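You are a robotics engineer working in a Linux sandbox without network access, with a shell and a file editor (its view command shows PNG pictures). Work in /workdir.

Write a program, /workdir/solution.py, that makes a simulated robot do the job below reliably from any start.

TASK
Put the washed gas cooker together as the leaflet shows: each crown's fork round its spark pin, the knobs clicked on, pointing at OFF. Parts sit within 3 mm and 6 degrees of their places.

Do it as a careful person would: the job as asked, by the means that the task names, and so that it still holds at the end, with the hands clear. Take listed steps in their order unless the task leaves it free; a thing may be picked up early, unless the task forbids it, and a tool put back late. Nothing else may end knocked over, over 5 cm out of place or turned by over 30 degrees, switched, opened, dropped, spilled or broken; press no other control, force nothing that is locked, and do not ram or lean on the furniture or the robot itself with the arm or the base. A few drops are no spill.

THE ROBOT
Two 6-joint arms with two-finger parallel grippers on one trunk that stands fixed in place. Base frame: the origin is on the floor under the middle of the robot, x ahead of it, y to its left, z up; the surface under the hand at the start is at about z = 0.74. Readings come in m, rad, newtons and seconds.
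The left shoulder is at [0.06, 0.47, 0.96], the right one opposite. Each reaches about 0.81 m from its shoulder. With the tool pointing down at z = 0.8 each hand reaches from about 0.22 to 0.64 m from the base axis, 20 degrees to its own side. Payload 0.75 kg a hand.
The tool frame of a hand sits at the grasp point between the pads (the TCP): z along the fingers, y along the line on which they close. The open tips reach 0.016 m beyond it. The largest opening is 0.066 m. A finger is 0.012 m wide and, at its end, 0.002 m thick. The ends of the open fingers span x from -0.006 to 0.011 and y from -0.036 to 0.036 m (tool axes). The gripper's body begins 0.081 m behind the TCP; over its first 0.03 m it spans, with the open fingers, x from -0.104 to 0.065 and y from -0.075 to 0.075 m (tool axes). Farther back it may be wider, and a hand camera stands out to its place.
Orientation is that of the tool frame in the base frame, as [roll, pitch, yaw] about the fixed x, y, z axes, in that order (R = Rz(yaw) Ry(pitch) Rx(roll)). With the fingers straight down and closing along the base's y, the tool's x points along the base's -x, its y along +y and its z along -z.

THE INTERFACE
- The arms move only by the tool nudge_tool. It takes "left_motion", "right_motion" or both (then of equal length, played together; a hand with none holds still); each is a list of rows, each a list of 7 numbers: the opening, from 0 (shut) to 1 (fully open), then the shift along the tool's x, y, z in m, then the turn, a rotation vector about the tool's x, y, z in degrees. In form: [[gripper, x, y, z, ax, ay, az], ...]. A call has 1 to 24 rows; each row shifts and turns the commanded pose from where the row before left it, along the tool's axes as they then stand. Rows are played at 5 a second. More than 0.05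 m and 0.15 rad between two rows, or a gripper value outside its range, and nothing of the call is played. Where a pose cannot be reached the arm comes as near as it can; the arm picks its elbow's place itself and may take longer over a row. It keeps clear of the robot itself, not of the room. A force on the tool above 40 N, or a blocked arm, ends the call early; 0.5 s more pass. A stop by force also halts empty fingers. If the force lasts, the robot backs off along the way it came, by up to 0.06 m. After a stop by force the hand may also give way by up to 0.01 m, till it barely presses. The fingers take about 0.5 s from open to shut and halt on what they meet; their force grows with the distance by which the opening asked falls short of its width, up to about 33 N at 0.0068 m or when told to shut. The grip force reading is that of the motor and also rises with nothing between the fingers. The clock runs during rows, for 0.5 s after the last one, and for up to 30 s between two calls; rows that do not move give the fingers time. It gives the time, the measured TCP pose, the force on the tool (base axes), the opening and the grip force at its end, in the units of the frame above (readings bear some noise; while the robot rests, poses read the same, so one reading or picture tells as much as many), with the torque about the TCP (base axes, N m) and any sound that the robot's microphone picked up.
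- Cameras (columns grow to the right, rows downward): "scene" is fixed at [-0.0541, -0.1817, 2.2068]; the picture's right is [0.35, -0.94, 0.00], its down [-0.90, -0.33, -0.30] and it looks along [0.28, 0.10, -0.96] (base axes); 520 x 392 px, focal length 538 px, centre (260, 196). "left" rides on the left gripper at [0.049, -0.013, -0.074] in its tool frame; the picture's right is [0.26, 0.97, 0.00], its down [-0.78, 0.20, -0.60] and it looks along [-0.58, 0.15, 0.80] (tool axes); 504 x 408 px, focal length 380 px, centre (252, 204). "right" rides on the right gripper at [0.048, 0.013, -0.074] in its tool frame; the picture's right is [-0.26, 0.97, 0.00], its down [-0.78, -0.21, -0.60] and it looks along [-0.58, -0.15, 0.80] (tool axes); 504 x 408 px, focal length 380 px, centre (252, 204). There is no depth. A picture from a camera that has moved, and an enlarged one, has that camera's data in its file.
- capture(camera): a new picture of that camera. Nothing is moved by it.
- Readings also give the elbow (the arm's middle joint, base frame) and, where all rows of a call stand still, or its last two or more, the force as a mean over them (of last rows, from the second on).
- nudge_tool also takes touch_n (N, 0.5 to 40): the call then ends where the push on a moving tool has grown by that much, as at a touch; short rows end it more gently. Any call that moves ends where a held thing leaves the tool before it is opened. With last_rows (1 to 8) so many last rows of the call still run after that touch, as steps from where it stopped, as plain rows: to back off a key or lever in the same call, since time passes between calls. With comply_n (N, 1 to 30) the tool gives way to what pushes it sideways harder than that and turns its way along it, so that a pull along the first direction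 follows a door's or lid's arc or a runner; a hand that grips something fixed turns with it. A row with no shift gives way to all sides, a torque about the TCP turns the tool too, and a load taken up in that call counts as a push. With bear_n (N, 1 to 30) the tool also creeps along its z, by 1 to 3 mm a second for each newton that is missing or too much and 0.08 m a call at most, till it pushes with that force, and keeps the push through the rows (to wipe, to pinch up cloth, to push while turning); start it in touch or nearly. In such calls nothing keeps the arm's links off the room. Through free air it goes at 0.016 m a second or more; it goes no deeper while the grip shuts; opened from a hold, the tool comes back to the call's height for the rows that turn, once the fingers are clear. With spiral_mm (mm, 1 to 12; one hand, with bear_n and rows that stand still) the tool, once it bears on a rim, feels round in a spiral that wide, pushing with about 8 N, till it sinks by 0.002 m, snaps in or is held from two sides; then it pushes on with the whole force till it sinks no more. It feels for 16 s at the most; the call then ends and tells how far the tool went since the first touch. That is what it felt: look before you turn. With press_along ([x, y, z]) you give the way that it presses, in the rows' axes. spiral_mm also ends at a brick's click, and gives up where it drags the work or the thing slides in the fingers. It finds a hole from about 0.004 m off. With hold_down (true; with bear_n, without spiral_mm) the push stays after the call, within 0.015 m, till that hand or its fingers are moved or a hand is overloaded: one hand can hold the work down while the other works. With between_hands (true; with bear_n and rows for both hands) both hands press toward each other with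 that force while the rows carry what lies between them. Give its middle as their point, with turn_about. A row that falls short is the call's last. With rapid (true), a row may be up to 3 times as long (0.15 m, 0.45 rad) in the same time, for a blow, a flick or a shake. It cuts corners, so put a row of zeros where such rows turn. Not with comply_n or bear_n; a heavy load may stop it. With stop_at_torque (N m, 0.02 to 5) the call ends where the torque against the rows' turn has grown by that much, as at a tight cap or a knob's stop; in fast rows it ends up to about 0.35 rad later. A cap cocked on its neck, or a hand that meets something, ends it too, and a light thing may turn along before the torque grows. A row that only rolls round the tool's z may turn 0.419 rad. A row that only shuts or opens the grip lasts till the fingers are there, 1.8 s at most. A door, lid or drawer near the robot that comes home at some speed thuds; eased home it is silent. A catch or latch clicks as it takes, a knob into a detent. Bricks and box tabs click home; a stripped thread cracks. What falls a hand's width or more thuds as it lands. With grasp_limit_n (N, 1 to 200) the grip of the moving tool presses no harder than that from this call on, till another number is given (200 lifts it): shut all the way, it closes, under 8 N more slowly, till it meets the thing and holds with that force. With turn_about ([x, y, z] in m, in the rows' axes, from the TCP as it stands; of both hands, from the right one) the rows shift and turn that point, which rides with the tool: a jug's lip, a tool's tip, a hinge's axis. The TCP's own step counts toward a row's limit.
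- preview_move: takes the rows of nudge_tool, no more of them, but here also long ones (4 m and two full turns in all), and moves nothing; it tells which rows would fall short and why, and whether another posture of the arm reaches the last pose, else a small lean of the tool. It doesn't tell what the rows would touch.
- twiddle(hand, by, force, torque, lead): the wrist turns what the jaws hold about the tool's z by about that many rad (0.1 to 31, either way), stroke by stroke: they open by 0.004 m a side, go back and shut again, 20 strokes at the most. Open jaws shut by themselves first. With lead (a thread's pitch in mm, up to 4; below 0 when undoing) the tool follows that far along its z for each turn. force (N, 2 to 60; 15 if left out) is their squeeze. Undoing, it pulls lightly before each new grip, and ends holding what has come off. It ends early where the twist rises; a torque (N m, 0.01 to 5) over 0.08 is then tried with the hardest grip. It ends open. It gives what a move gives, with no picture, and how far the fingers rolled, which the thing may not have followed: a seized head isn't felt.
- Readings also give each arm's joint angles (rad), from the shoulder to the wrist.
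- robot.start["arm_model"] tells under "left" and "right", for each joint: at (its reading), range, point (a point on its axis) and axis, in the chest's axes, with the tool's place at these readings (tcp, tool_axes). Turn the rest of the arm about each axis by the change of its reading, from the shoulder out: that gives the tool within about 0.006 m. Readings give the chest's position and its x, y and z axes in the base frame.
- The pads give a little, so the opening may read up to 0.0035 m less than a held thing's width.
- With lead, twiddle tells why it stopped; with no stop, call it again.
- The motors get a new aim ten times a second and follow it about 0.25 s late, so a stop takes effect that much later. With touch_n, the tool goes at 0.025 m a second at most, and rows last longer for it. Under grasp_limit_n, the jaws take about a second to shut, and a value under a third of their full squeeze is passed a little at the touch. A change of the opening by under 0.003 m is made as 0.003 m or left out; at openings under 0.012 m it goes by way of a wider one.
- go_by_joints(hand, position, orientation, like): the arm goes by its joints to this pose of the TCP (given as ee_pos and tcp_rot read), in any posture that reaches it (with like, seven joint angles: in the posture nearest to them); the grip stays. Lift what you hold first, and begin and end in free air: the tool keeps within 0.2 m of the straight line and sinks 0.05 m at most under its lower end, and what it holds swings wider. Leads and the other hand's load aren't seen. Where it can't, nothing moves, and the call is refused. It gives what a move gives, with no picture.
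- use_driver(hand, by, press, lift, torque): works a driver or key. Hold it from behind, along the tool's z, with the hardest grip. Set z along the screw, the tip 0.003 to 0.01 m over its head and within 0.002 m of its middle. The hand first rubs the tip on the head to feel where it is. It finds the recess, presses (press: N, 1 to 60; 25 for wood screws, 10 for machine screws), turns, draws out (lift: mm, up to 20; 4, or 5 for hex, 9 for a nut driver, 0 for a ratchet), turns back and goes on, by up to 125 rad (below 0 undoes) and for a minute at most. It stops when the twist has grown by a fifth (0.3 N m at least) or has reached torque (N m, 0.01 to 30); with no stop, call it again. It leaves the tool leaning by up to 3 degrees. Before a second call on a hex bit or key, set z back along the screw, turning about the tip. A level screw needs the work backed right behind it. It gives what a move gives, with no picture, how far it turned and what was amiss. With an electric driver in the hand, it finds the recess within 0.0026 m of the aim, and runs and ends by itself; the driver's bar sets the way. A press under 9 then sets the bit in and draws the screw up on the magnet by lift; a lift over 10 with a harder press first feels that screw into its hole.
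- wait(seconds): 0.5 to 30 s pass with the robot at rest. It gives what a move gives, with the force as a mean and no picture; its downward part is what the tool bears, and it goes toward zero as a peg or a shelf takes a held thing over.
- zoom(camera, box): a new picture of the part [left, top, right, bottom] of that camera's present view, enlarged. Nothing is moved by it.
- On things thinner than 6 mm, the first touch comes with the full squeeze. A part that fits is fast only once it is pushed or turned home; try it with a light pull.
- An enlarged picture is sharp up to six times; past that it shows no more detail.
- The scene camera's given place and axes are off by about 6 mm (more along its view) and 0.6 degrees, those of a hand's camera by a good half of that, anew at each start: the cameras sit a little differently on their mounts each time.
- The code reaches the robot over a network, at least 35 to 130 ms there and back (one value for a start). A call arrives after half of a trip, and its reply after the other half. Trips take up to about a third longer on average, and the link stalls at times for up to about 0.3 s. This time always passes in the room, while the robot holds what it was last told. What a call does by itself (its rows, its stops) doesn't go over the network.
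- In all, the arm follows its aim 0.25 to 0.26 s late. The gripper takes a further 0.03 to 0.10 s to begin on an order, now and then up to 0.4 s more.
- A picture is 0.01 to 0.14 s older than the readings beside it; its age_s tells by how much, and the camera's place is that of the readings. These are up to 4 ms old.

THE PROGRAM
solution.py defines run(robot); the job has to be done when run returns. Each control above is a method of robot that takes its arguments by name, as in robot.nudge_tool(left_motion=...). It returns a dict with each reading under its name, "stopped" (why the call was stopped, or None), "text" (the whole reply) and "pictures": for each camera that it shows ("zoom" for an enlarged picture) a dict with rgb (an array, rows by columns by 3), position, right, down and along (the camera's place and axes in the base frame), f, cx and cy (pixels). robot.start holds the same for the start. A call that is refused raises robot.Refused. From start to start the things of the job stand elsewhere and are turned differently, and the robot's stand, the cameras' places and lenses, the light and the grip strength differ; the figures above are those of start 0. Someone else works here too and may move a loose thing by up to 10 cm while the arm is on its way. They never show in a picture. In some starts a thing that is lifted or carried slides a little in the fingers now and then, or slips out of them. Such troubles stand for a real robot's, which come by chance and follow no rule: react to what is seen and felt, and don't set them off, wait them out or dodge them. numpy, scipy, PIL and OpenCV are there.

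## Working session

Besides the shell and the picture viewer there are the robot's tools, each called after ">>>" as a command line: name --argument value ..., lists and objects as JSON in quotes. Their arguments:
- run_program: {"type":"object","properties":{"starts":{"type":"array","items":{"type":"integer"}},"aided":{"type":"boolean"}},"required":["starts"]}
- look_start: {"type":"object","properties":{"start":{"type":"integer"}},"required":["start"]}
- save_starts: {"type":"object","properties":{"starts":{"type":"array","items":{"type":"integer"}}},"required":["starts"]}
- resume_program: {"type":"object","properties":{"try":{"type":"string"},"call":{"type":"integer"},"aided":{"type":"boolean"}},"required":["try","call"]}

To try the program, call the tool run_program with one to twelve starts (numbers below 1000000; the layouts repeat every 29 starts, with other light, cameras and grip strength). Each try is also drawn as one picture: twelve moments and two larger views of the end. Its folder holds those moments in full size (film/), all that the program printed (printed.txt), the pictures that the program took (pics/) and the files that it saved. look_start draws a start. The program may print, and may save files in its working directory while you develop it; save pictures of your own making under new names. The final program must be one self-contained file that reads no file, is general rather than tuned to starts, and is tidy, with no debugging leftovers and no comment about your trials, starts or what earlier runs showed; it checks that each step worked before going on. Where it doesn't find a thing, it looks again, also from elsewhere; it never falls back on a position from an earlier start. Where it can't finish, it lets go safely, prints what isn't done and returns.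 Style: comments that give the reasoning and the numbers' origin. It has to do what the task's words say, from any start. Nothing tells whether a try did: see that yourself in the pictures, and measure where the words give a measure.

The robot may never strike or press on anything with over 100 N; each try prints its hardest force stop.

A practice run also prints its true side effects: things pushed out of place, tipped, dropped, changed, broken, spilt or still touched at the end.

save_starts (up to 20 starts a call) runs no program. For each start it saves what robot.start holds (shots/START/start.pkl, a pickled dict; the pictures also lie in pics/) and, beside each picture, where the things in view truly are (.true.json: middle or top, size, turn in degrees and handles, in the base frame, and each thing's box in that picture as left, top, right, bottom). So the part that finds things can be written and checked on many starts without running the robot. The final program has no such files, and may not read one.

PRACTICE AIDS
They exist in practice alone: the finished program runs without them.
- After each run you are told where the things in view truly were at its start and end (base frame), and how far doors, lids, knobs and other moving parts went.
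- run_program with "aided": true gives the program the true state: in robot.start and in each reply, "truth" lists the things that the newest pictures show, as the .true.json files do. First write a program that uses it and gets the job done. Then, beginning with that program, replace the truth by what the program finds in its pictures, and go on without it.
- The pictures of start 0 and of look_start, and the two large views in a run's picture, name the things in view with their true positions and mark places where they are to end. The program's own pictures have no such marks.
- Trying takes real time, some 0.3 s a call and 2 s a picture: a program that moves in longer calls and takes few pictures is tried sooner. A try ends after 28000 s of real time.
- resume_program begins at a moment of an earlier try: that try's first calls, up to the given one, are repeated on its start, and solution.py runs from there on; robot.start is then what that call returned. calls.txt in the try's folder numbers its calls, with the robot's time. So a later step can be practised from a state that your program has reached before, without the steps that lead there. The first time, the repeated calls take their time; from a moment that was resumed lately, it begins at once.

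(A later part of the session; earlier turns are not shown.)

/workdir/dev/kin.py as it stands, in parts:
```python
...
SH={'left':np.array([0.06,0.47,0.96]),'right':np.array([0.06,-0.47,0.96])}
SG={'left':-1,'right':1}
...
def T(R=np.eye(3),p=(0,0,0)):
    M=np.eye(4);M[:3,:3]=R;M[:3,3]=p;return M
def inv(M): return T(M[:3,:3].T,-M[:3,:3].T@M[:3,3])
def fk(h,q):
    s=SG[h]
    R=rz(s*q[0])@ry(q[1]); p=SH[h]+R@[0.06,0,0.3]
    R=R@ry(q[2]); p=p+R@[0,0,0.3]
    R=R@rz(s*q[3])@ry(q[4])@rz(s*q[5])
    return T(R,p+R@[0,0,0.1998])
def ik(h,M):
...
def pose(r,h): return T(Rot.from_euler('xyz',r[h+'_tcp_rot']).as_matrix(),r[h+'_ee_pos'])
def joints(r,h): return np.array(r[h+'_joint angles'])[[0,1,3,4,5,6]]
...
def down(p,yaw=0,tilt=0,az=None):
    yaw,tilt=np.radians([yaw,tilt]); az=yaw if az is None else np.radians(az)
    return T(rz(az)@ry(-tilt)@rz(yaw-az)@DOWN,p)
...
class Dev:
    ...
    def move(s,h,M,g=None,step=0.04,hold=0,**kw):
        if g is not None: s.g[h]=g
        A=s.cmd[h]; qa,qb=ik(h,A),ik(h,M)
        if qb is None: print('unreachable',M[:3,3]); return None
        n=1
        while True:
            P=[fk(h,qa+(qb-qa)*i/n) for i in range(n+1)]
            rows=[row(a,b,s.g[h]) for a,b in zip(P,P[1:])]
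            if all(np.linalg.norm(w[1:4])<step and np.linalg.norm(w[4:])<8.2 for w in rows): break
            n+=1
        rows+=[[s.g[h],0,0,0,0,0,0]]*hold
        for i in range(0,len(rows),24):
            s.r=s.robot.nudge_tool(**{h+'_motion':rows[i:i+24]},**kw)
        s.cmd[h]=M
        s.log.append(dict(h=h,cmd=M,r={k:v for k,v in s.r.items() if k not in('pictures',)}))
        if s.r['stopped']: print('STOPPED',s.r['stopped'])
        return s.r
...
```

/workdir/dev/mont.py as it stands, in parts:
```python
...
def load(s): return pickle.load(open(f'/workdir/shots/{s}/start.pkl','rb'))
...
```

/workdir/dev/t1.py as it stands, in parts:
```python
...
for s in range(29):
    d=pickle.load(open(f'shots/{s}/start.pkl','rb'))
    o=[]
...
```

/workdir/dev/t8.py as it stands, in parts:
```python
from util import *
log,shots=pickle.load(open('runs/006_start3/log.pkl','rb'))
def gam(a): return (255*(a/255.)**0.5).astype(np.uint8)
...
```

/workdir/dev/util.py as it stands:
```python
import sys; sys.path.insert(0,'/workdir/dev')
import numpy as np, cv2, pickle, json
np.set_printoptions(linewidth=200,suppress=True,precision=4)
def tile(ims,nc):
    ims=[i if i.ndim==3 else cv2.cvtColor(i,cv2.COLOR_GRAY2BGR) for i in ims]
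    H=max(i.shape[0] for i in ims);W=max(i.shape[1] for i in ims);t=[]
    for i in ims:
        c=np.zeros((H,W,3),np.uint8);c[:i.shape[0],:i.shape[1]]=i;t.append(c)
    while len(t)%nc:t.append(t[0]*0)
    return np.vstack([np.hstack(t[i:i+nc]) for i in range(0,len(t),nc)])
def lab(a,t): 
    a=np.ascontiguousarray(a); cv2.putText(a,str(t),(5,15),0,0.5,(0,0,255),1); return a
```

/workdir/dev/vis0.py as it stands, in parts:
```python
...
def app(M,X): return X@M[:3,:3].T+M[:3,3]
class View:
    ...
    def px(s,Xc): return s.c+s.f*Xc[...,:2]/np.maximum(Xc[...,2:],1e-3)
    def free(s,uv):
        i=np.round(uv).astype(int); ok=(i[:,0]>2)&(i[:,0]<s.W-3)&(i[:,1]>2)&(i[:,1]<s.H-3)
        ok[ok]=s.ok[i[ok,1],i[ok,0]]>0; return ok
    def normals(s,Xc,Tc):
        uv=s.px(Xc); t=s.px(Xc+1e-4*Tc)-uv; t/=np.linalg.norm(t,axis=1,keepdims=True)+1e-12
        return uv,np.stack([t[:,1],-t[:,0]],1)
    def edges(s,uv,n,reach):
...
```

View /workdir/dev/a.png

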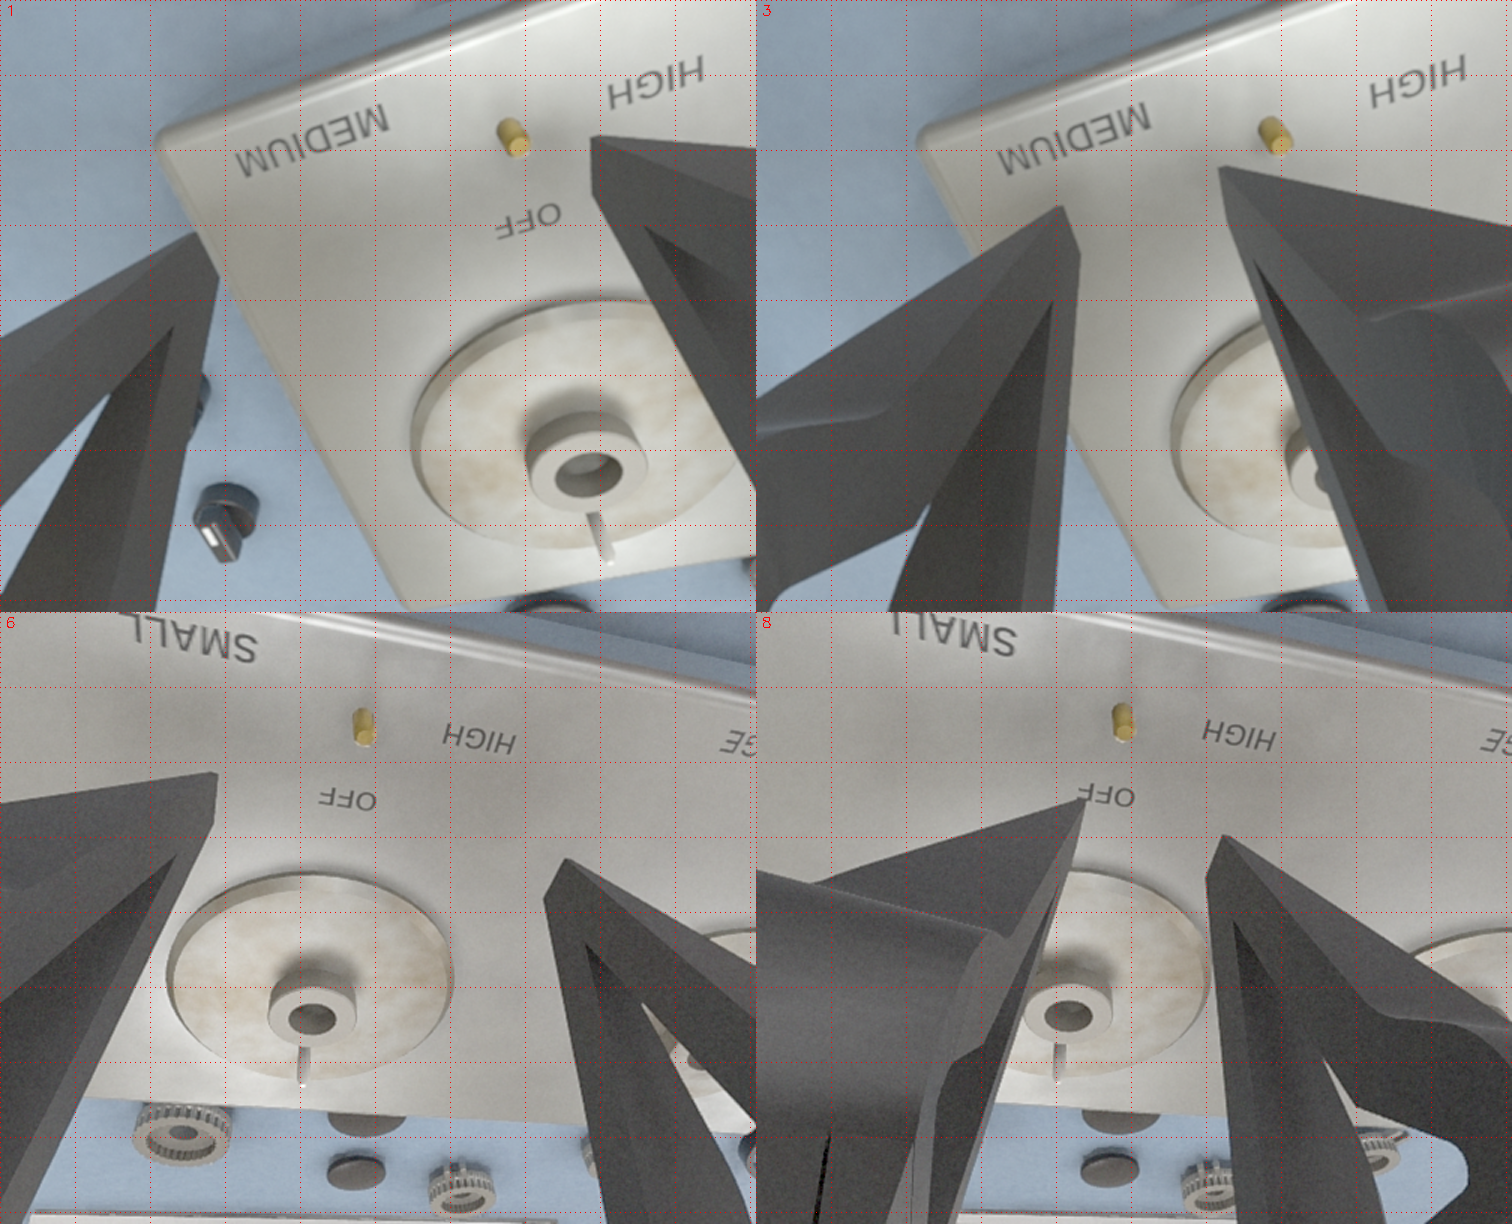

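```bash
cd /workdir; cat > dev/fing.py <<'E'
from vis0 import *
from scipy.optimize import least_squares
log,shots=pickle.load(open('runs/006_start3/log.pkl','rb'))
obs=[]
for s in range(29):
    d=pickle.load(open(f'shots/{s}/start.pkl','rb'))
    for h in SH: obs.append(((s,h),d['pictures'][h],d[h+'_width']))
for s in shots:
    if s['tag']=='fing' and s['r'][s['cam']+'_width']>.005: obs.append(((3,s['cam']),s['pic'],s['r'][s['cam']+'_width']))
def mount(h): return T(Rot.from_euler('xyz',[-36.65,0,90+14.83*SG[h]],degrees=True).as_matrix(),[.0486,.0129*SG[h],-.0738])
X=mount('right')
for u,v,y in[(394,91,1),(395,130,1),(131,155,-1),(146,185,-1),(504,326,1),(103,408,-1)]:
    r=X[:3,:3]@[(u-252)/379.9,(v-204)/379.9,1]; print((X[:3,3]+r*(y*.033-X[1,3])/r[1]).round(4))
G=dict(xa=.006,xb=-.004,zt=.016,xc=-.018,yc=0,xd=.02,yd=.02,t=.001,y0=0,xa2=0,xb2=0)
def model(G,w):
    P=[];Tn=[]
    for sg in(1,-1):
        y=w/2+G['y0']; xa=G['xa']+sg*G['xa2']; xb=G['xb']+sg*G['xb2']
        A=np.array([xa,y,G['zt']]);B=np.array([xb,y,G['zt']]);C=np.array([G['xc'],y+G['yc'],-.03]);A2=A+[0,G['t'],0];Dd=np.array([G['xd'],y+G['yd'],-.03])
        for a,b,n,t0,t1 in((A,B,10,.1,.9),(B,C,24,.03,.8),(A2,Dd,24,.03,.55)):
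            a=a*[1,sg,1];b=b*[1,sg,1]
            P.append(a+(b-a)*np.linspace(t0,t1,n)[:,None]);Tn.append(np.tile((b-a)/np.linalg.norm(b-a),(n,1)))
    return np.vstack(P),np.vstack(Tn)
from ba import shift_search
Vs=[View(o[1]) for o in obs]; keys=sorted(set(o[0] for o in obs)); E={k:np.zeros(6) for k in keys}
def cam(k,e): return inv(T(Rot.from_rotvec(e[3:]).as_matrix(),[0,0,0])@T(np.eye(3),e[:3])@mount(k[1]))
names=list(G)
for it,reach in enumerate([25,25,20,15,12,10,8,6,5,4,3,3,3,2,2,2]):
    n0=len(names); N=n0+6*len(keys); A=np.diag([1/.004**2]*n0+([1/.002**2]*3+[1/.004**2]*3)*len(keys)); b=A@np.r_[np.zeros(n0),np.concatenate([E[k] for k in keys])]; R=[]
    for (k,p,w),v in zip(obs,Vs):
        M=cam(k,E[k]); P,Tn=model(G,w); uv,n=v.normals(app(M,P),Tn@M[:3,:3].T); ok=v.free(uv); off,wt=v.edges(uv[ok],n[ok],reach); tgt=uv[ok]+off[:,None]*n[ok]
        def res(G,e): return ((v.px(app(cam(k,e),model(G,w)[0][ok]))-tgt)*n[ok]).sum(1)
        r=res(G,E[k]); J=np.column_stack([(res({**G,q:G[q]+1e-5},E[k])-r)/1e-5 for q in names]+[(res(G,E[k]+1e-5*e)-r)/1e-5 for e in np.eye(6)])
        W=wt/(1+(r/(reach*.4))**2); ix=np.r_[np.arange(n0),n0+6*keys.index(k)+np.arange(6)]
        A[np.ix_(ix,ix)]+=J.T@(J*W[:,None]); b[ix]+=J.T@(W*r); R.append(r)
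    d=-np.linalg.solve(A,b)
    for q,x in zip(names,d): G[q]+=x
    for i,k in enumerate(keys): E[k]=E[k]+d[n0+6*i:n0+6*i+6]
print(np.median(abs(np.concatenate(R))),np.sort([np.median(abs(r)) for r in R])[-8:],{k:round(1000*float(x),2) for k,x in G.items()})
e=np.array([E[k] for k in keys]); print(e.mean(0),e.std(0)); print(E[0,'right'],E[0,'left'])
ims=[]
for j in(0,1,58+2,58+3,58+6,58+7):
    (k,p,w),v=obs[j],Vs[j]; a=(255*(v.rgb[:,:,::-1]/255.)**.5).astype(np.uint8).copy(); uv=v.px(app(cam(k,E[k]),model(G,w)[0]))
    for u in np.round(uv[v.free(uv)]).astype(int): a[u[1],u[0]]=(0,0,255)
    ims.append(a)
cv2.imwrite('dev/a.png',tile(ims,3))
E
python3 dev/fing.py
```

```text
[ 0.0156  0.033  -0.0008]
[ 0.0068  0.033  -0.0003]
[ 0.0068 -0.033   0.0192]
[-0.0034 -0.033   0.0189]
[ 0.0012  0.033  -0.0448]
[-0.0152 -0.033  -0.0394]
0.09546511498698843 [0.1813 0.241  0.246  0.3155 0.4396 0.4785 1.2223 1.4548] {'xa': 7.78, 'xb': -2.01, 'zt': 16.54, 'xc': -18.56, 'yc': 4.54, 'xd': 17.23, 'yd': 22.19, 't': 2.11, 'y0': -0.01, 'xa2': 0.0, 'xb2': -0.02}
[-0.     -0.0003  0.      0.0005 -0.     -0.0006] [0.0028 0.002  0.0033 0.0027 0.0021 0.0039]
[-0.0003 -0.0018  0.0021  0.0024  0.0006 -0.0024] [-0.0035 -0.0009 -0.0036  0.0015 -0.0038 -0.0005]
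```

View /workdir/dev/a.png

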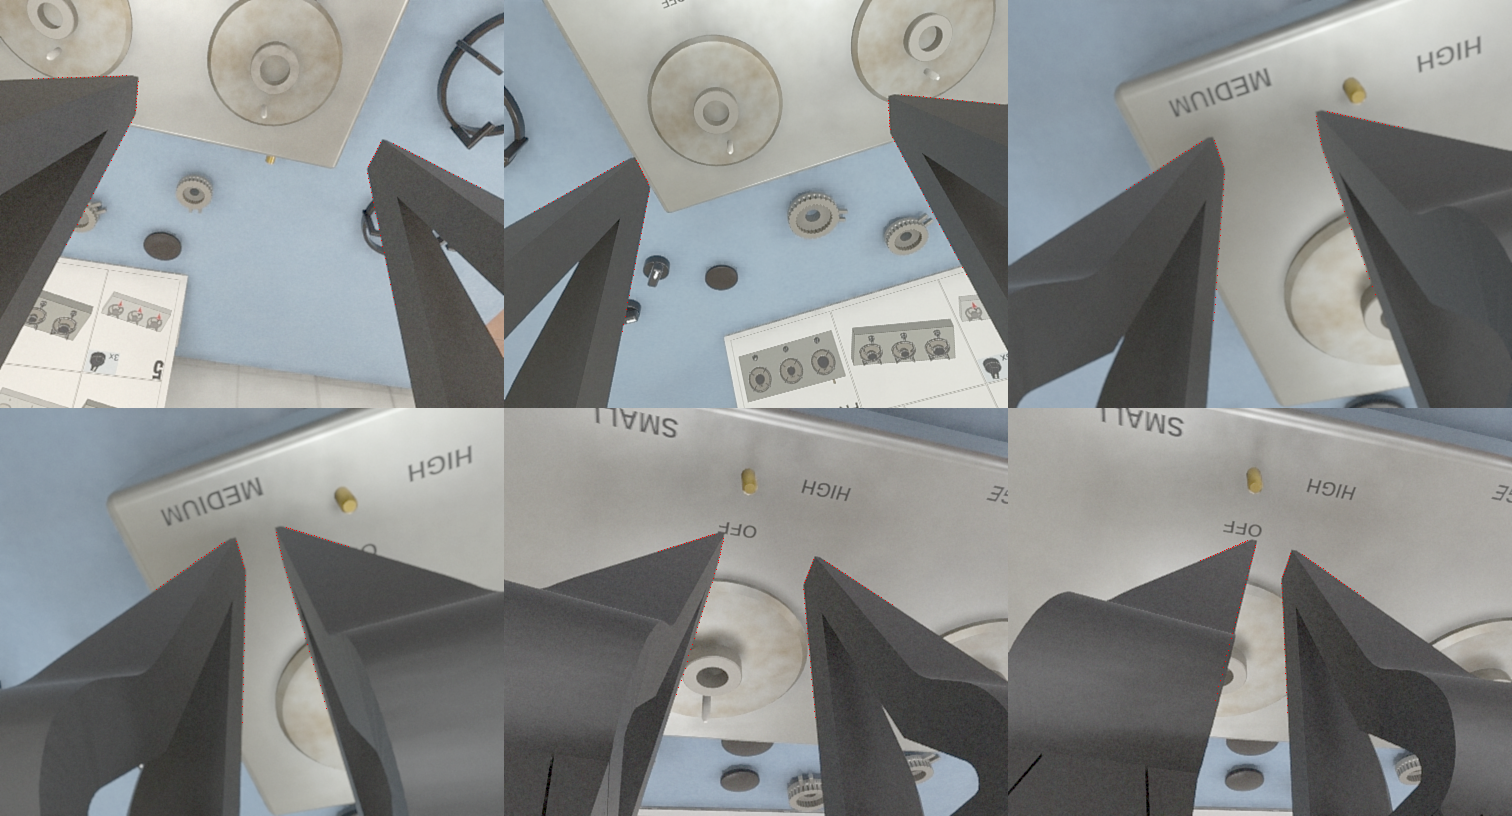

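```bash
cd /workdir; cat > dev/e4.py <<'E'
def run(robot):
    D=Dev(robot); h='right'; out={}
    D.move('left',fk('left',np.array([1.45,-0.45,1.95,0,1.64,0])))
    base=down([0.36,-0.12,0.88],0)
    for ax in range(6):
        D.move(h,down([0.36,-0.12,0.93],0)); D.move(h,base,hold=2); o=[]
        st=0.0005 if ax<3 else 0.15
        for sg in [1]*16+[-1]*(32 if ax==2 else 20):
            w=[1,0,0,0,0,0,0]; w[1+ax]=sg*st*(2 if ax==2 else 1)
            r=robot.nudge_tool(right_motion=[w]); D.cmd[h]=D.cmd[h]@T(Rot.from_rotvec(w[4:],degrees=True).as_matrix(),w[1:4])
            o.append((D.cmd[h],{k:v for k,v in r.items() if k.startswith('right')}))
        out[ax]=o
    pickle.dump(out,open('o.pkl','wb'))
E
cat dev/kin.py dev/e4.py > solution.py
cat > dev/t9.py <<'E'
from util import *
from kin import *
import glob
out=pickle.load(open(sorted(glob.glob('runs/*/o.pkl'))[-1],'rb')); base=down([0.36,-0.12,0.88],0)
for ax,o in out.items():
    print('axis',ax)
    def v(M): D=inv(base)@M; return np.r_[1000*D[:3,3],np.degrees(Rot.from_matrix(D[:3,:3]).as_rotvec())]
    print(' '.join(f"{v(c)[ax]:.1f}:{v(pose(r,'right'))[ax]:.1f}" for c,r in o))
    if ax in(1,2):
        for c,r in o[::2]: print('   ',np.round(1000*(ik('right',c)-ik('right',base))).astype(int),np.round(1000*(ik('right',pose(r,'right'))-ik('right',base))).astype(int),np.round(1000*(joints(r,'right')-ik('right',base))).astype(int),r['right_contact_force'])
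E
```

```text
(no output)
```

>>> run_program --starts '[0]' --aided true

```text
start 0: the program ran to its end; ended at 200 s after 241 calls; force stops 0; side effects: none; picture: runs/007_start0/film.png
truly, at the start (base frame, m): table-top gas cooker middle [0.358, 0.0, 0.781], turned -90.0 degrees; large flame crown middle [0.544, -0.109, 0.75], turned -22.0 degrees; large flame cap middle [0.485, -0.363, 0.746], turned 89.0 degrees; round pot support middle [0.346, 0.387, 0.763], turned 28.0 degrees; small flame crown middle [0.551, 0.121, 0.75], turned -80.0 degrees; small flame cap middle [0.601, -0.247, 0.746], turned -162.0 degrees; round pot support middle [0.531, 0.388, 0.763], turned -135.0 degrees; medium flame crown middle [0.611, -0.009, 0.75], turned 31.0 degrees; medium flame cap middle [0.651, 0.092, 0.746], turned -85.0 degrees; round pot support middle [0.319, -0.402, 0.763], turned 3.0 degrees; gas knob middle [0.612, -0.384, 0.753], turned -3.0 degrees; gas knob middle [0.415, -0.566, 0.753], turned 19.0 degrees; gas knob middle [0.556, -0.315, 0.753], turned 49.0 degrees
truly, at the end (base frame, m): table-top gas cooker middle [0.358, 0.0, 0.781], turned -90.0 degrees; large flame crown middle [0.544, -0.109, 0.75], turned -22.0 degrees; large flame cap middle [0.485, -0.363, 0.746], turned 89.0 degrees; round pot support middle [0.346, 0.387, 0.763], turned 28.0 degrees; small flame crown middle [0.551, 0.121, 0.75], turned -80.0 degrees; small flame cap middle [0.601, -0.247, 0.746], turned -162.0 degrees; round pot support middle [0.531, 0.388, 0.763], turned -135.0 degrees; medium flame crown middle [0.611, -0.009, 0.75], turned 31.0 degrees; medium flame cap middle [0.651, 0.092, 0.746], turned -85.0 degrees; round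 pot support middle [0.319, -0.402, 0.763], turned 3.0 degrees; gas knob middle [0.612, -0.384, 0.753], turned -3.0 degrees; gas knob middle [0.415, -0.566, 0.753], turned 19.0 degrees; gas knob middle [0.556, -0.315, 0.753], turned 49.0 degrees
```

```bash
cd /workdir; python3 dev/t9.py
```

```text
axis 0
0.5:-0.4 1.0:-0.4 1.5:-0.3 2.0:0.0 2.5:0.5 3.0:0.7 3.5:0.8 4.0:1.2 4.5:2.1 5.0:2.5 5.5:3.3 6.0:4.5 6.5:4.8 7.0:5.0 7.5:6.4 8.0:6.5 7.5:6.7 7.0:6.7 6.5:6.7 6.0:6.7 5.5:6.5 5.0:6.2 4.5:5.2 4.0:4.1 3.5:4.0 3.0:3.7 2.5:3.7 2.0:3.2 1.5:2.7 1.0:2.4 0.5:1.5 0.0:1.2 -0.5:1.1 -1.0:0.9 -1.5:-0.7 -2.0:-1.1
axis 1
0.5:1.5 1.0:1.5 1.5:1.5 2.0:1.6 2.5:1.7 3.0:2.3 3.5:3.5 4.0:3.7 4.5:3.8 5.0:4.0 5.5:4.1 6.0:4.2 6.5:4.6 7.0:5.2 7.5:6.8 8.0:6.9 7.5:7.0 7.0:7.1 6.5:7.2 6.0:7.1 5.5:7.1 5.0:7.0 4.5:6.5 4.0:5.6 3.5:4.8 3.0:4.3 2.5:3.0 2.0:2.9 1.5:2.1 1.0:1.6 0.5:1.5 0.0:1.4 -0.5:1.0 -1.0:0.7 -1.5:-0.4 -2.0:-0.5
    [ 1  1 -2  0  1  1] [ -1  -5 -11   1   9  -5] [ -2  -3 -13   3  10  -7] [-0.6, -0.7, 2.7]
    [ 2  4 -6  0  2  2] [ -1  -5 -10   1   8  -5] [ -2  -3 -13   3  10  -7] [0.0, -2.3, 3.9]
    [  4   6 -10   0   4   4] [  0  -2 -10   2   7  -4] [  0   1 -13   3  10  -5] [-5.8, -5.9, 0.7]
    [  5   8 -14   0   6   5] [  3   0 -17   2  13  -1] [  4   3 -19   3  13  -2] [-7.3, -10.2, -0.2]
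    [  6  11 -18   0   7   6] [  4   0 -19   2  14  -1] [  4   3 -20   3  13  -2] [-6.6, -9.3, -0.4]
    [  8  13 -22   0   9   8] [  4   2 -20   2  13   0] [  4   4 -22   3  15  -2] [-4.1, -6.2, 1.4]
    [  9  15 -26   0  11   9] [  5   5 -21   3  14   1] [  5   6 -22   3  15   0] [-5.2, -8.7, 1.3]
    [ 10  18 -30   0  12  10] [  7  10 -31   2  16   3] [  7  13 -33   3  17   2] [-8.5, -10.3, -0.5]
    [ 10  18 -30   0  12  10] [  7  11 -32   2  16   3] [  7  13 -34   3  17   2] [-4.5, -6.1, 0.4]
    [  9  15 -26   0  11   9] [  7  11 -33   2  17   3] [  7  13 -34   3  17   2] [-2.8, -4.5, 1.2]
    [  8  13 -22   0   9   8] [  7  12 -33   3  18   2] [  7  15 -34   3  17   2] [-1.1, -1.1, 1.4]
    [  6  11 -18   0   7   6] [  7  12 -29   3  15   2] [  7  15 -33   3  17   2] [2.8, 4.2, 3.8]
    [  5   8 -14   0   6   5] [  7  12 -23   3  15   2] [  7  15 -24   3  15   2] [4.2, 5.9, 2.5]
    [  4   6 -10   0   4   4] [  6  12 -14   4  12   1] [  5  15 -15   3  11   0] [4.9, 6.1, 2.5]
    [ 2  4 -6  0  2  2] [  3  11 -13   3  11  -2] [  4  15 -15   3  11  -2] [3.0, 4.9, 1.2]
    [ 1  1 -2  0  1  1] [  1  12 -13   3  11  -4] [  2  13 -13   3  11  -5] [1.7, 2.8, -0.3]
    [-1 -1  2  0 -1 -1] [  1  11 -11   2  10  -3] [  0  13 -13   3  11  -5] [5.0, 6.1, 0.8]
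    [-2 -3  6  0 -2 -2] [-1 10 -5  4  7 -7] [  0  13 -10   3  10  -7] [4.9, 7.5, 0.9]
axis 2
1.0:-4.3 2.0:-3.0 3.0:-2.2 4.0:-1.4 5.0:-1.0 6.0:-0.6 7.0:0.3 8.0:1.1 9.0:1.9 10.0:3.6 11.0:4.3 12.0:5.5 13.0:6.5 14.0:6.8 15.0:7.9 16.0:10.3 15.0:10.8 14.0:11.1 13.0:11.2 12.0:11.2 11.0:11.1 10.0:11.1 9.0:11.0 8.0:10.8 7.0:10.7 6.0:10.6 5.0:10.4 4.0:10.3 3.0:10.1 2.0:9.8 1.0:9.6 0.0:8.4 -1.0:8.1 -2.0:7.2 -3.0:7.0 -4.0:6.8 -5.0:6.5 -6.0:5.6 -7.0:4.3 -8.0:3.9 -9.0:3.3 -10.0:2.5 -11.0:2.1 -12.0:1.7 -13.0:0.3 -14.0:-0.1 -15.0:-2.6 -16.0:-2.8
    [ 0  1  1  0 -3  0] [ -1   1 -17   3   7  -6] [ -2   3 -19   3   8  -7] [0.6, 1.9, 3.8]
    [ 0  4  4  0 -8  0] [ -1   1 -10   1   1  -5] [ -2   3 -12   3   3  -7] [2.5, 2.1, 3.7]
    [  0   7   7   0 -14   0] [-1  1 -5  3 -5 -6] [-2  3 -8  3 -3 -7] [1.7, 1.6, 4.3]
    [  0  10   9   0 -19   0] [-2  2 -1  3 -6 -6] [-2  4 -3  3 -6 -7] [1.7, 1.1, 4.6]
    [  0  13  12   0 -24   0] [ -1   4   0   2 -10  -5] [ -2   6  -1   3 -10  -7] [-1.4, -1.6, 2.9]
    [  0  16  14   0 -30   0] [ -2   9   1   4 -18  -7] [ -2  11  -1   3 -18  -7] [1.0, 1.1, 4.8]
    [  0  18  16   0 -35   0] [ -1  12   3   4 -24  -6] [ -2  15   1   3 -24  -7] [2.0, 0.3, 3.4]
    [  0  21  19   0 -40   0] [ -1  14   5   2 -29  -5] [ -2  16   2   3 -27  -7] [1.0, 2.2, 4.0]
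    [  0  21  19   0 -40   0] [ -1  18  10   4 -33  -7] [ -2  20   9   3 -34  -7] [-5.2, -6.0, 0.5]
    [  0  18  16   0 -35   0] [  0  18  11   2 -34  -5] [ -2  20   9   3 -34  -7] [-0.9, -0.3, 0.7]
    [  0  16  14   0 -30   0] [ -1  18  10   4 -26  -6] [  0  20   9   3 -25  -7] [-5.2, -6.1, -1.3]
    [  0  13  12   0 -24   0] [  0  18  10   2 -24  -5] [  0  20   8   3 -24  -7] [-3.4, -4.4, -1.3]
    [  0  10   9   0 -19   0] [ -1  18   9   2 -18  -5] [  0  20   6   3 -17  -7] [-3.3, -3.7, -2.8]
    [  0   7   7   0 -14   0] [ -1  18   8   2 -13  -5] [  0  20   6   3 -11  -7] [-3.0, -2.1, -3.2]
    [ 0  4  4  0 -8  0] [-1 17  8  2 -9 -6] [-2 20  6  3 -8 -7] [0.3, 0.1, -3.9]
    [ 0  1  1  0 -3  0] [-1 17  6  4 -3 -6] [-2 20  4  3 -3 -7] [1.5, -0.1, -4.7]
    [ 0 -1 -1  0  3  0] [-1 17  1  4  3 -6] [ 0 18  1  3  3 -7] [-2.0, -2.9, -4.4]
    [ 0 -4 -4  0  8  0] [ 0 17 -3  4  9 -6] [ 0 18 -5  3 10 -7] [2.4, 1.9, -3.9]
    [ 0 -7 -7  0 14  0] [ 0 16 -3  3 13 -5] [ 0 18 -5  3 13 -7] [1.0, 1.4, -5.8]
    [  0  -9 -10   0  19   0] [  1  16 -11   2  22  -4] [  0  18 -12   3  22  -7] [-1.4, -1.7, -5.7]
    [  0 -12 -13   0  25   0] [  1  15 -12   3  27  -4] [  0  16 -13   3  27  -7] [1.4, 0.5, -6.4]
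    [  0 -15 -15   0  30   0] [  0  15 -18   4  34  -5] [  0  16 -17   3  32  -7] [-0.6, 0.6, -6.5]
    [  0 -17 -18   0  36   0] [  0  13 -20   3  39  -4] [  0  15 -22   3  41  -7] [0.0, -0.9, -6.4]
    [  0 -20 -21   0  41   0] [  0   8 -22   3  43  -5] [  0   9 -24   3  43  -5] [4.6, 5.1, -5.1]
axis 3
0.2:-0.4 0.3:-0.4 0.4:-0.1 0.6:-0.1 0.7:0.1 0.9:0.2 1.0:0.5 1.2:0.7 1.3:0.8 1.5:0.8 1.6:0.9 1.8:1.0 1.9:1.0 2.1:1.9 2.2:1.8 2.4:2.1 2.2:2.1 2.1:1.8 1.9:1.9 1.8:1.9 1.6:1.4 1.5:1.4 1.3:1.4 1.2:1.2 1.0:1.2 0.9:1.2 0.7:1.2 0.6:0.9 0.4:0.8 0.3:0.8 0.1:0.8 -0.0:0.3 -0.2:0.3 -0.3:0.3 -0.5:0.0 -0.6:-0.1
axis 4
0.2:-0.2 0.3:-0.1 0.4:-0.1 0.6:0.3 0.7:0.4 0.9:0.4 1.0:0.4 1.2:0.8 1.3:0.9 1.5:0.9 1.6:0.9 1.8:1.5 1.9:1.5 2.1:1.8 2.2:2.0 2.4:2.0 2.2:2.0 2.1:2.0 1.9:2.0 1.8:2.0 1.6:2.0 1.5:2.0 1.3:1.5 1.2:1.5 1.0:1.3 0.9:1.3 0.7:1.0 0.6:1.0 0.4:0.9 0.3:0.8 0.1:0.6 -0.0:0.6 -0.2:0.6 -0.3:0.1 -0.5:0.1 -0.6:0.1
axis 5
0.2:-0.0 0.3:-0.0 0.4:-0.0 0.6:0.3 0.7:0.4 0.9:1.0 1.0:1.0 1.2:1.0 1.3:1.2 1.5:1.2 1.6:1.2 1.8:1.3 1.9:1.4 2.1:1.4 2.2:2.1 2.4:2.1 2.2:2.1 2.1:2.1 1.9:2.1 1.8:2.0 1.6:1.9 1.5:1.8 1.3:1.4 1.2:1.4 1.0:1.4 0.9:1.1 0.7:1.1 0.6:0.7 0.4:0.6 0.3:0.6 0.1:0.3 -0.0:0.3 -0.2:0.3 -0.3:-0.0 -0.5:-0.3 -0.6:-0.4
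```

```bash
cd /workdir; cat > dev/e5.py <<'E'
def run(robot):
    D=Dev(robot); h='right'
    D.move('left',fk('left',np.array([1.45,-0.45,1.95,0,1.64,0])))
    for t in(0,35):
      for d in(0.57,0.58,0.59,0.595,0.60,0.603,0.605):
        az=np.radians(50); zz=0.9; R=down([0,0,0],50,t); dz=zz-0.1998*R[2,2]-0.96; r=np.sqrt(d*d-dz*dz)
        M=T(R[:3,:3],SH[h]+[r*np.cos(az),r*np.sin(az),dz]+0.1998*R[:3,2])
        rr=D.move(h,M,hold=2); P=pose(rr,h)
        print(t,d,round(np.linalg.norm(P[:3,3]-0.1998*P[:3,2]-SH[h]),4),np.round(1000*(P-M)[:3,3],1),ik(h,M).round(3),joints(rr,h),rr['stopped'],rr['text'][:80].replace('\n','|'))
      rr=D.move(h,down([0.36,-0.12,0.93],0)); print(rr[h+'_ee_pos'])
    X={h:[] for h in SH}
E
cat dev/kin.py dev/e5.py > solution.py
cat > dev/t10.py <<'E'
from util import *
from kin import *
out=[]
for s in range(29):
    th={}
    for c in ['scene','left','right']:
        for t in json.load(open(f'shots/{s}/pics/000_{c}.true.json'))['things']: th[(t['name'],tuple(t['centre']))]=t
    for t in th.values():
        if 'cooker' in t['name'] or 'leaf' in t['name']: continue
        d={h:np.hypot(*(np.array(t['centre'][:2])-SH[h][:2])) for h in SH}; h=min(d,key=d.get); az=np.degrees(np.arctan2(*(np.array(t['centre'][:2])-SH[h][:2])[::-1]))
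        out.append((round(d[h],3),s,t['name'],t['centre'][:2],round((t['yaw']+90-az+180)%360-180)))
out.sort(reverse=True)
for o in out[:22]: print(o)
for n in('crown','cap','knob','support'): print(n,np.percentile([o[0] for o in out if n in o[2]],[0,10,25,50,75,90,100]))
E
python3 dev/t10.py
```

```text
(np.float64(0.734), 28, 'large flame crown', [0.682, -0.08], 38)
(np.float64(0.728), 8, 'large flame crown', [0.644, -0.036], 7)
(np.float64(0.727), 19, 'small flame crown', [0.65, 0.045], 99)
(np.float64(0.726), 26, 'medium flame crown', [0.686, 0.102], 54)
(np.float64(0.725), 11, 'medium flame crown', [0.623, 0.013], -173)
(np.float64(0.724), 15, 'medium flame crown', [0.648, 0.047], -109)
(np.float64(0.723), 24, 'medium flame crown', [0.636, 0.033], 33)
(np.float64(0.722), 13, 'large flame crown', [0.656, -0.063], 67)
(np.float64(0.718), 4, 'medium flame crown', [0.619, -0.019], -136)
(np.float64(0.718), 0, 'medium flame crown', [0.611, -0.009], 81)
(np.float64(0.716), 22, 'medium flame cap', [0.648, -0.061], 161)
(np.float64(0.716), 13, 'medium flame crown', [0.688, 0.126], 90)
(np.float64(0.715), 20, 'small flame cap', [0.642, -0.055], 30)
(np.float64(0.713), 13, 'large flame cap', [0.747, -0.281], -159)
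(np.float64(0.712), 10, 'large flame cap', [0.638, -0.055], -124)
(np.float64(0.705), 26, 'medium flame cap', [0.707, -0.189], 96)
(np.float64(0.705), 1, 'small flame cap', [0.634, -0.061], -66)
(np.float64(0.703), 28, 'medium flame cap', [0.585, 0.002], 42)
(np.float64(0.702), 0, 'medium flame cap', [0.651, 0.092], 38)
(np.float64(0.701), 4, 'gas knob', [0.738, -0.292], -152)
(np.float64(0.7), 28, 'medium flame crown', [0.65, 0.093], 22)
(np.float64(0.699), 25, 'medium flame cap', [0.601, 0.028], -116)
crown [0.428  0.546  0.5875 0.623  0.668  0.718  0.734 ]
cap [0.359  0.502  0.5825 0.624  0.671  0.6984 0.716 ]
knob [0.287  0.376  0.415  0.487  0.5513 0.5835 0.701 ]
support [0.2    0.241  0.269  0.317  0.466  0.5528 0.608 ]
```

>>> run_program --starts '[0]' --aided true

```text
start 0: the program ran to its end; ended at 27 s after 17 calls; force stops 0; side effects: none; picture: runs/008_start0/film.png
truly, at the start (base frame, m): table-top gas cooker middle [0.358, 0.0, 0.781], turned -90.0 degrees; large flame crown middle [0.544, -0.109, 0.75], turned -22.0 degrees; large flame cap middle [0.485, -0.363, 0.746], turned 89.0 degrees; round pot support middle [0.346, 0.387, 0.763], turned 28.0 degrees; small flame crown middle [0.551, 0.121, 0.75], turned -80.0 degrees; small flame cap middle [0.601, -0.247, 0.746], turned -162.0 degrees; round pot support middle [0.531, 0.388, 0.763], turned -135.0 degrees; medium flame crown middle [0.611, -0.009, 0.75], turned 31.0 degrees; medium flame cap middle [0.651, 0.092, 0.746], turned -85.0 degrees; round pot support middle [0.319, -0.402, 0.763], turned 3.0 degrees; gas knob middle [0.612, -0.384, 0.753], turned -3.0 degrees; gas knob middle [0.415, -0.566, 0.753], turned 19.0 degrees; gas knob middle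 [0.556, -0.315, 0.753], turned 49.0 degrees
truly, at the end (base frame, m): table-top gas cooker middle [0.358, 0.0, 0.781], turned -90.0 degrees; large flame crown middle [0.544, -0.109, 0.75], turned -22.0 degrees; large flame cap middle [0.485, -0.363, 0.746], turned 89.0 degrees; round pot support middle [0.346, 0.387, 0.763], turned 28.0 degrees; small flame crown middle [0.551, 0.121, 0.75], turned -80.0 degrees; small flame cap middle [0.601, -0.247, 0.746], turned -162.0 degrees; round pot support middle [0.531, 0.388, 0.763], turned -135.0 degrees; medium flame crown middle [0.611, -0.009, 0.75], turned 31.0 degrees; medium flame cap middle [0.651, 0.092, 0.746], turned -85.0 degrees; round pot support middle [0.319, -0.402, 0.763], turned 3.0 degrees; gas knob middle [0.612, -0.384, 0.753], turned -3.0 degrees; gas knob middle [0.415, -0.566, 0.753], turned 19.0 degrees; gas knob middle [0.556, -0.315, 0.753], turned 49.0 degrees
0779]|left_tcp_rot: [3.131, -0.002, 1.
0 0.59 0.5902 [-0.9  1.2  3.4] [0.873 0.907 0.657 0.    1.578 0.   ] [0.874 0.906 0.649 0.002 1.581 0.003] None time: 7.6|left_ee_pos: [0.0853, 0.2467, 1.0778]|left_tcp_rot: [3.131, -0.002, 1.
0 0.595 0.5946 [-1.2  0.8  2.9] [0.873 0.948 0.578 0.    1.616 0.   ] [0.874 0.941 0.583 0.002 1.613 0.003] None time: 8.8|left_ee_pos: [0.0853, 0.2468, 1.0777]|left_tcp_rot: [3.131, -0.004, 1.
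0 0.6 0.6014 [-0.1  2.1  3.4] [ 0.873  0.999  0.478  0.     1.664 -0.   ] [0.874 1.018 0.433 0.002 1.688 0.003] None time: 10.0|left_ee_pos: [0.085, 0.247, 1.0777]|left_tcp_rot: [3.131, -0.004, 1.7
0 0.603 0.6045 [-0.2  1.6 -3.9] [ 0.873  1.042  0.395  0.     1.705 -0.   ] [0.874 1.087 0.318 0.002 1.744 0.003] None time: 11.2|left_ee_pos: [0.085, 0.2471, 1.0777]|left_tcp_rot: [3.131, -0.004, 1.
0 0.605 0.6056 [-0.4  1.4  3.1] [0.873 1.085 0.309 0.    1.748 0.   ] [0.874 1.103 0.262 0.002 1.772 0.003] None time: 12.4|left_ee_pos: [0.085, 0.2472, 1.0776]|left_tcp_rot: [3.131, -0.004, 1.
[0.3592, -0.1173, 0.9213]
35 0.57 0.5727 [ 1.4 -0.3  2.3] [ 0.873  0.848  0.89   0.     0.793 -0.   ] [ 0.869  0.859  0.86   0.009  0.822 -0.009] None time: 17.0|left_ee_pos: [0.0849, 0.2477, 1.0777]|left_tcp_rot: [3.131, -0.004, 1
35 0.58 0.582 [1.8 0.5 3. ] [ 0.873  0.903  0.785 -0.     0.843  0.   ] [ 0.869  0.913  0.757  0.009  0.862 -0.009] None time: 18.2|left_ee_pos: [0.0849, 0.2478, 1.0777]|left_tcp_rot: [3.131, -0.004, 1
35 0.59 0.5906 [ 1.  -0.4  3.6] [ 0.873  0.969  0.657  0.     0.904 -0.   ] [ 0.869  0.972  0.641  0.007  0.918 -0.007] None time: 19.4|left_ee_pos: [0.0848, 0.2479, 1.0777]|left_tcp_rot: [3.131, -0.004, 1
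35 0.595 0.5955 [ 0.8 -0.6  2.7] [ 0.873  1.01   0.578  0.     0.943 -0.   ] [ 0.869  1.016  0.56   0.007  0.958 -0.005] None time: 20.6|left_ee_pos: [0.0848, 0.2479, 1.0777]|left_tcp_rot: [3.131, -0.004, 1
35 0.6 0.6017 [2.7 1.5 8.2] [0.873 1.061 0.478 0.    0.992 0.   ] [ 0.869  1.077  0.424  0.007  1.016 -0.005] None time: 21.8|left_ee_pos: [0.0848, 0.248, 1.0778]|left_tcp_rot: [3.131, -0.004, 1.
35 0.603 0.6045 [ 0.9 -0.  -7.3] [ 0.873  1.103  0.395  0.     1.033 -0.   ] [ 0.871  1.15   0.323  0.005  1.072 -0.003] None time: 23.0|left_ee_pos: [0.0848, 0.2481, 1.0778]|left_tcp_rot: [3.131, -0.004, 1
35 0.605 0.6053 [-0.1 -1.  -0.5] [ 0.873  1.146  0.309  0.     1.076 -0.   ] [ 0.871  1.168  0.265  0.005  1.105 -0.003] None time: 24.2|left_ee_pos: [0.0848, 0.2481, 1.0778]|left_tcp_rot: [3.131, -0.004, 1
[0.3623, -0.1183, 0.918]
```

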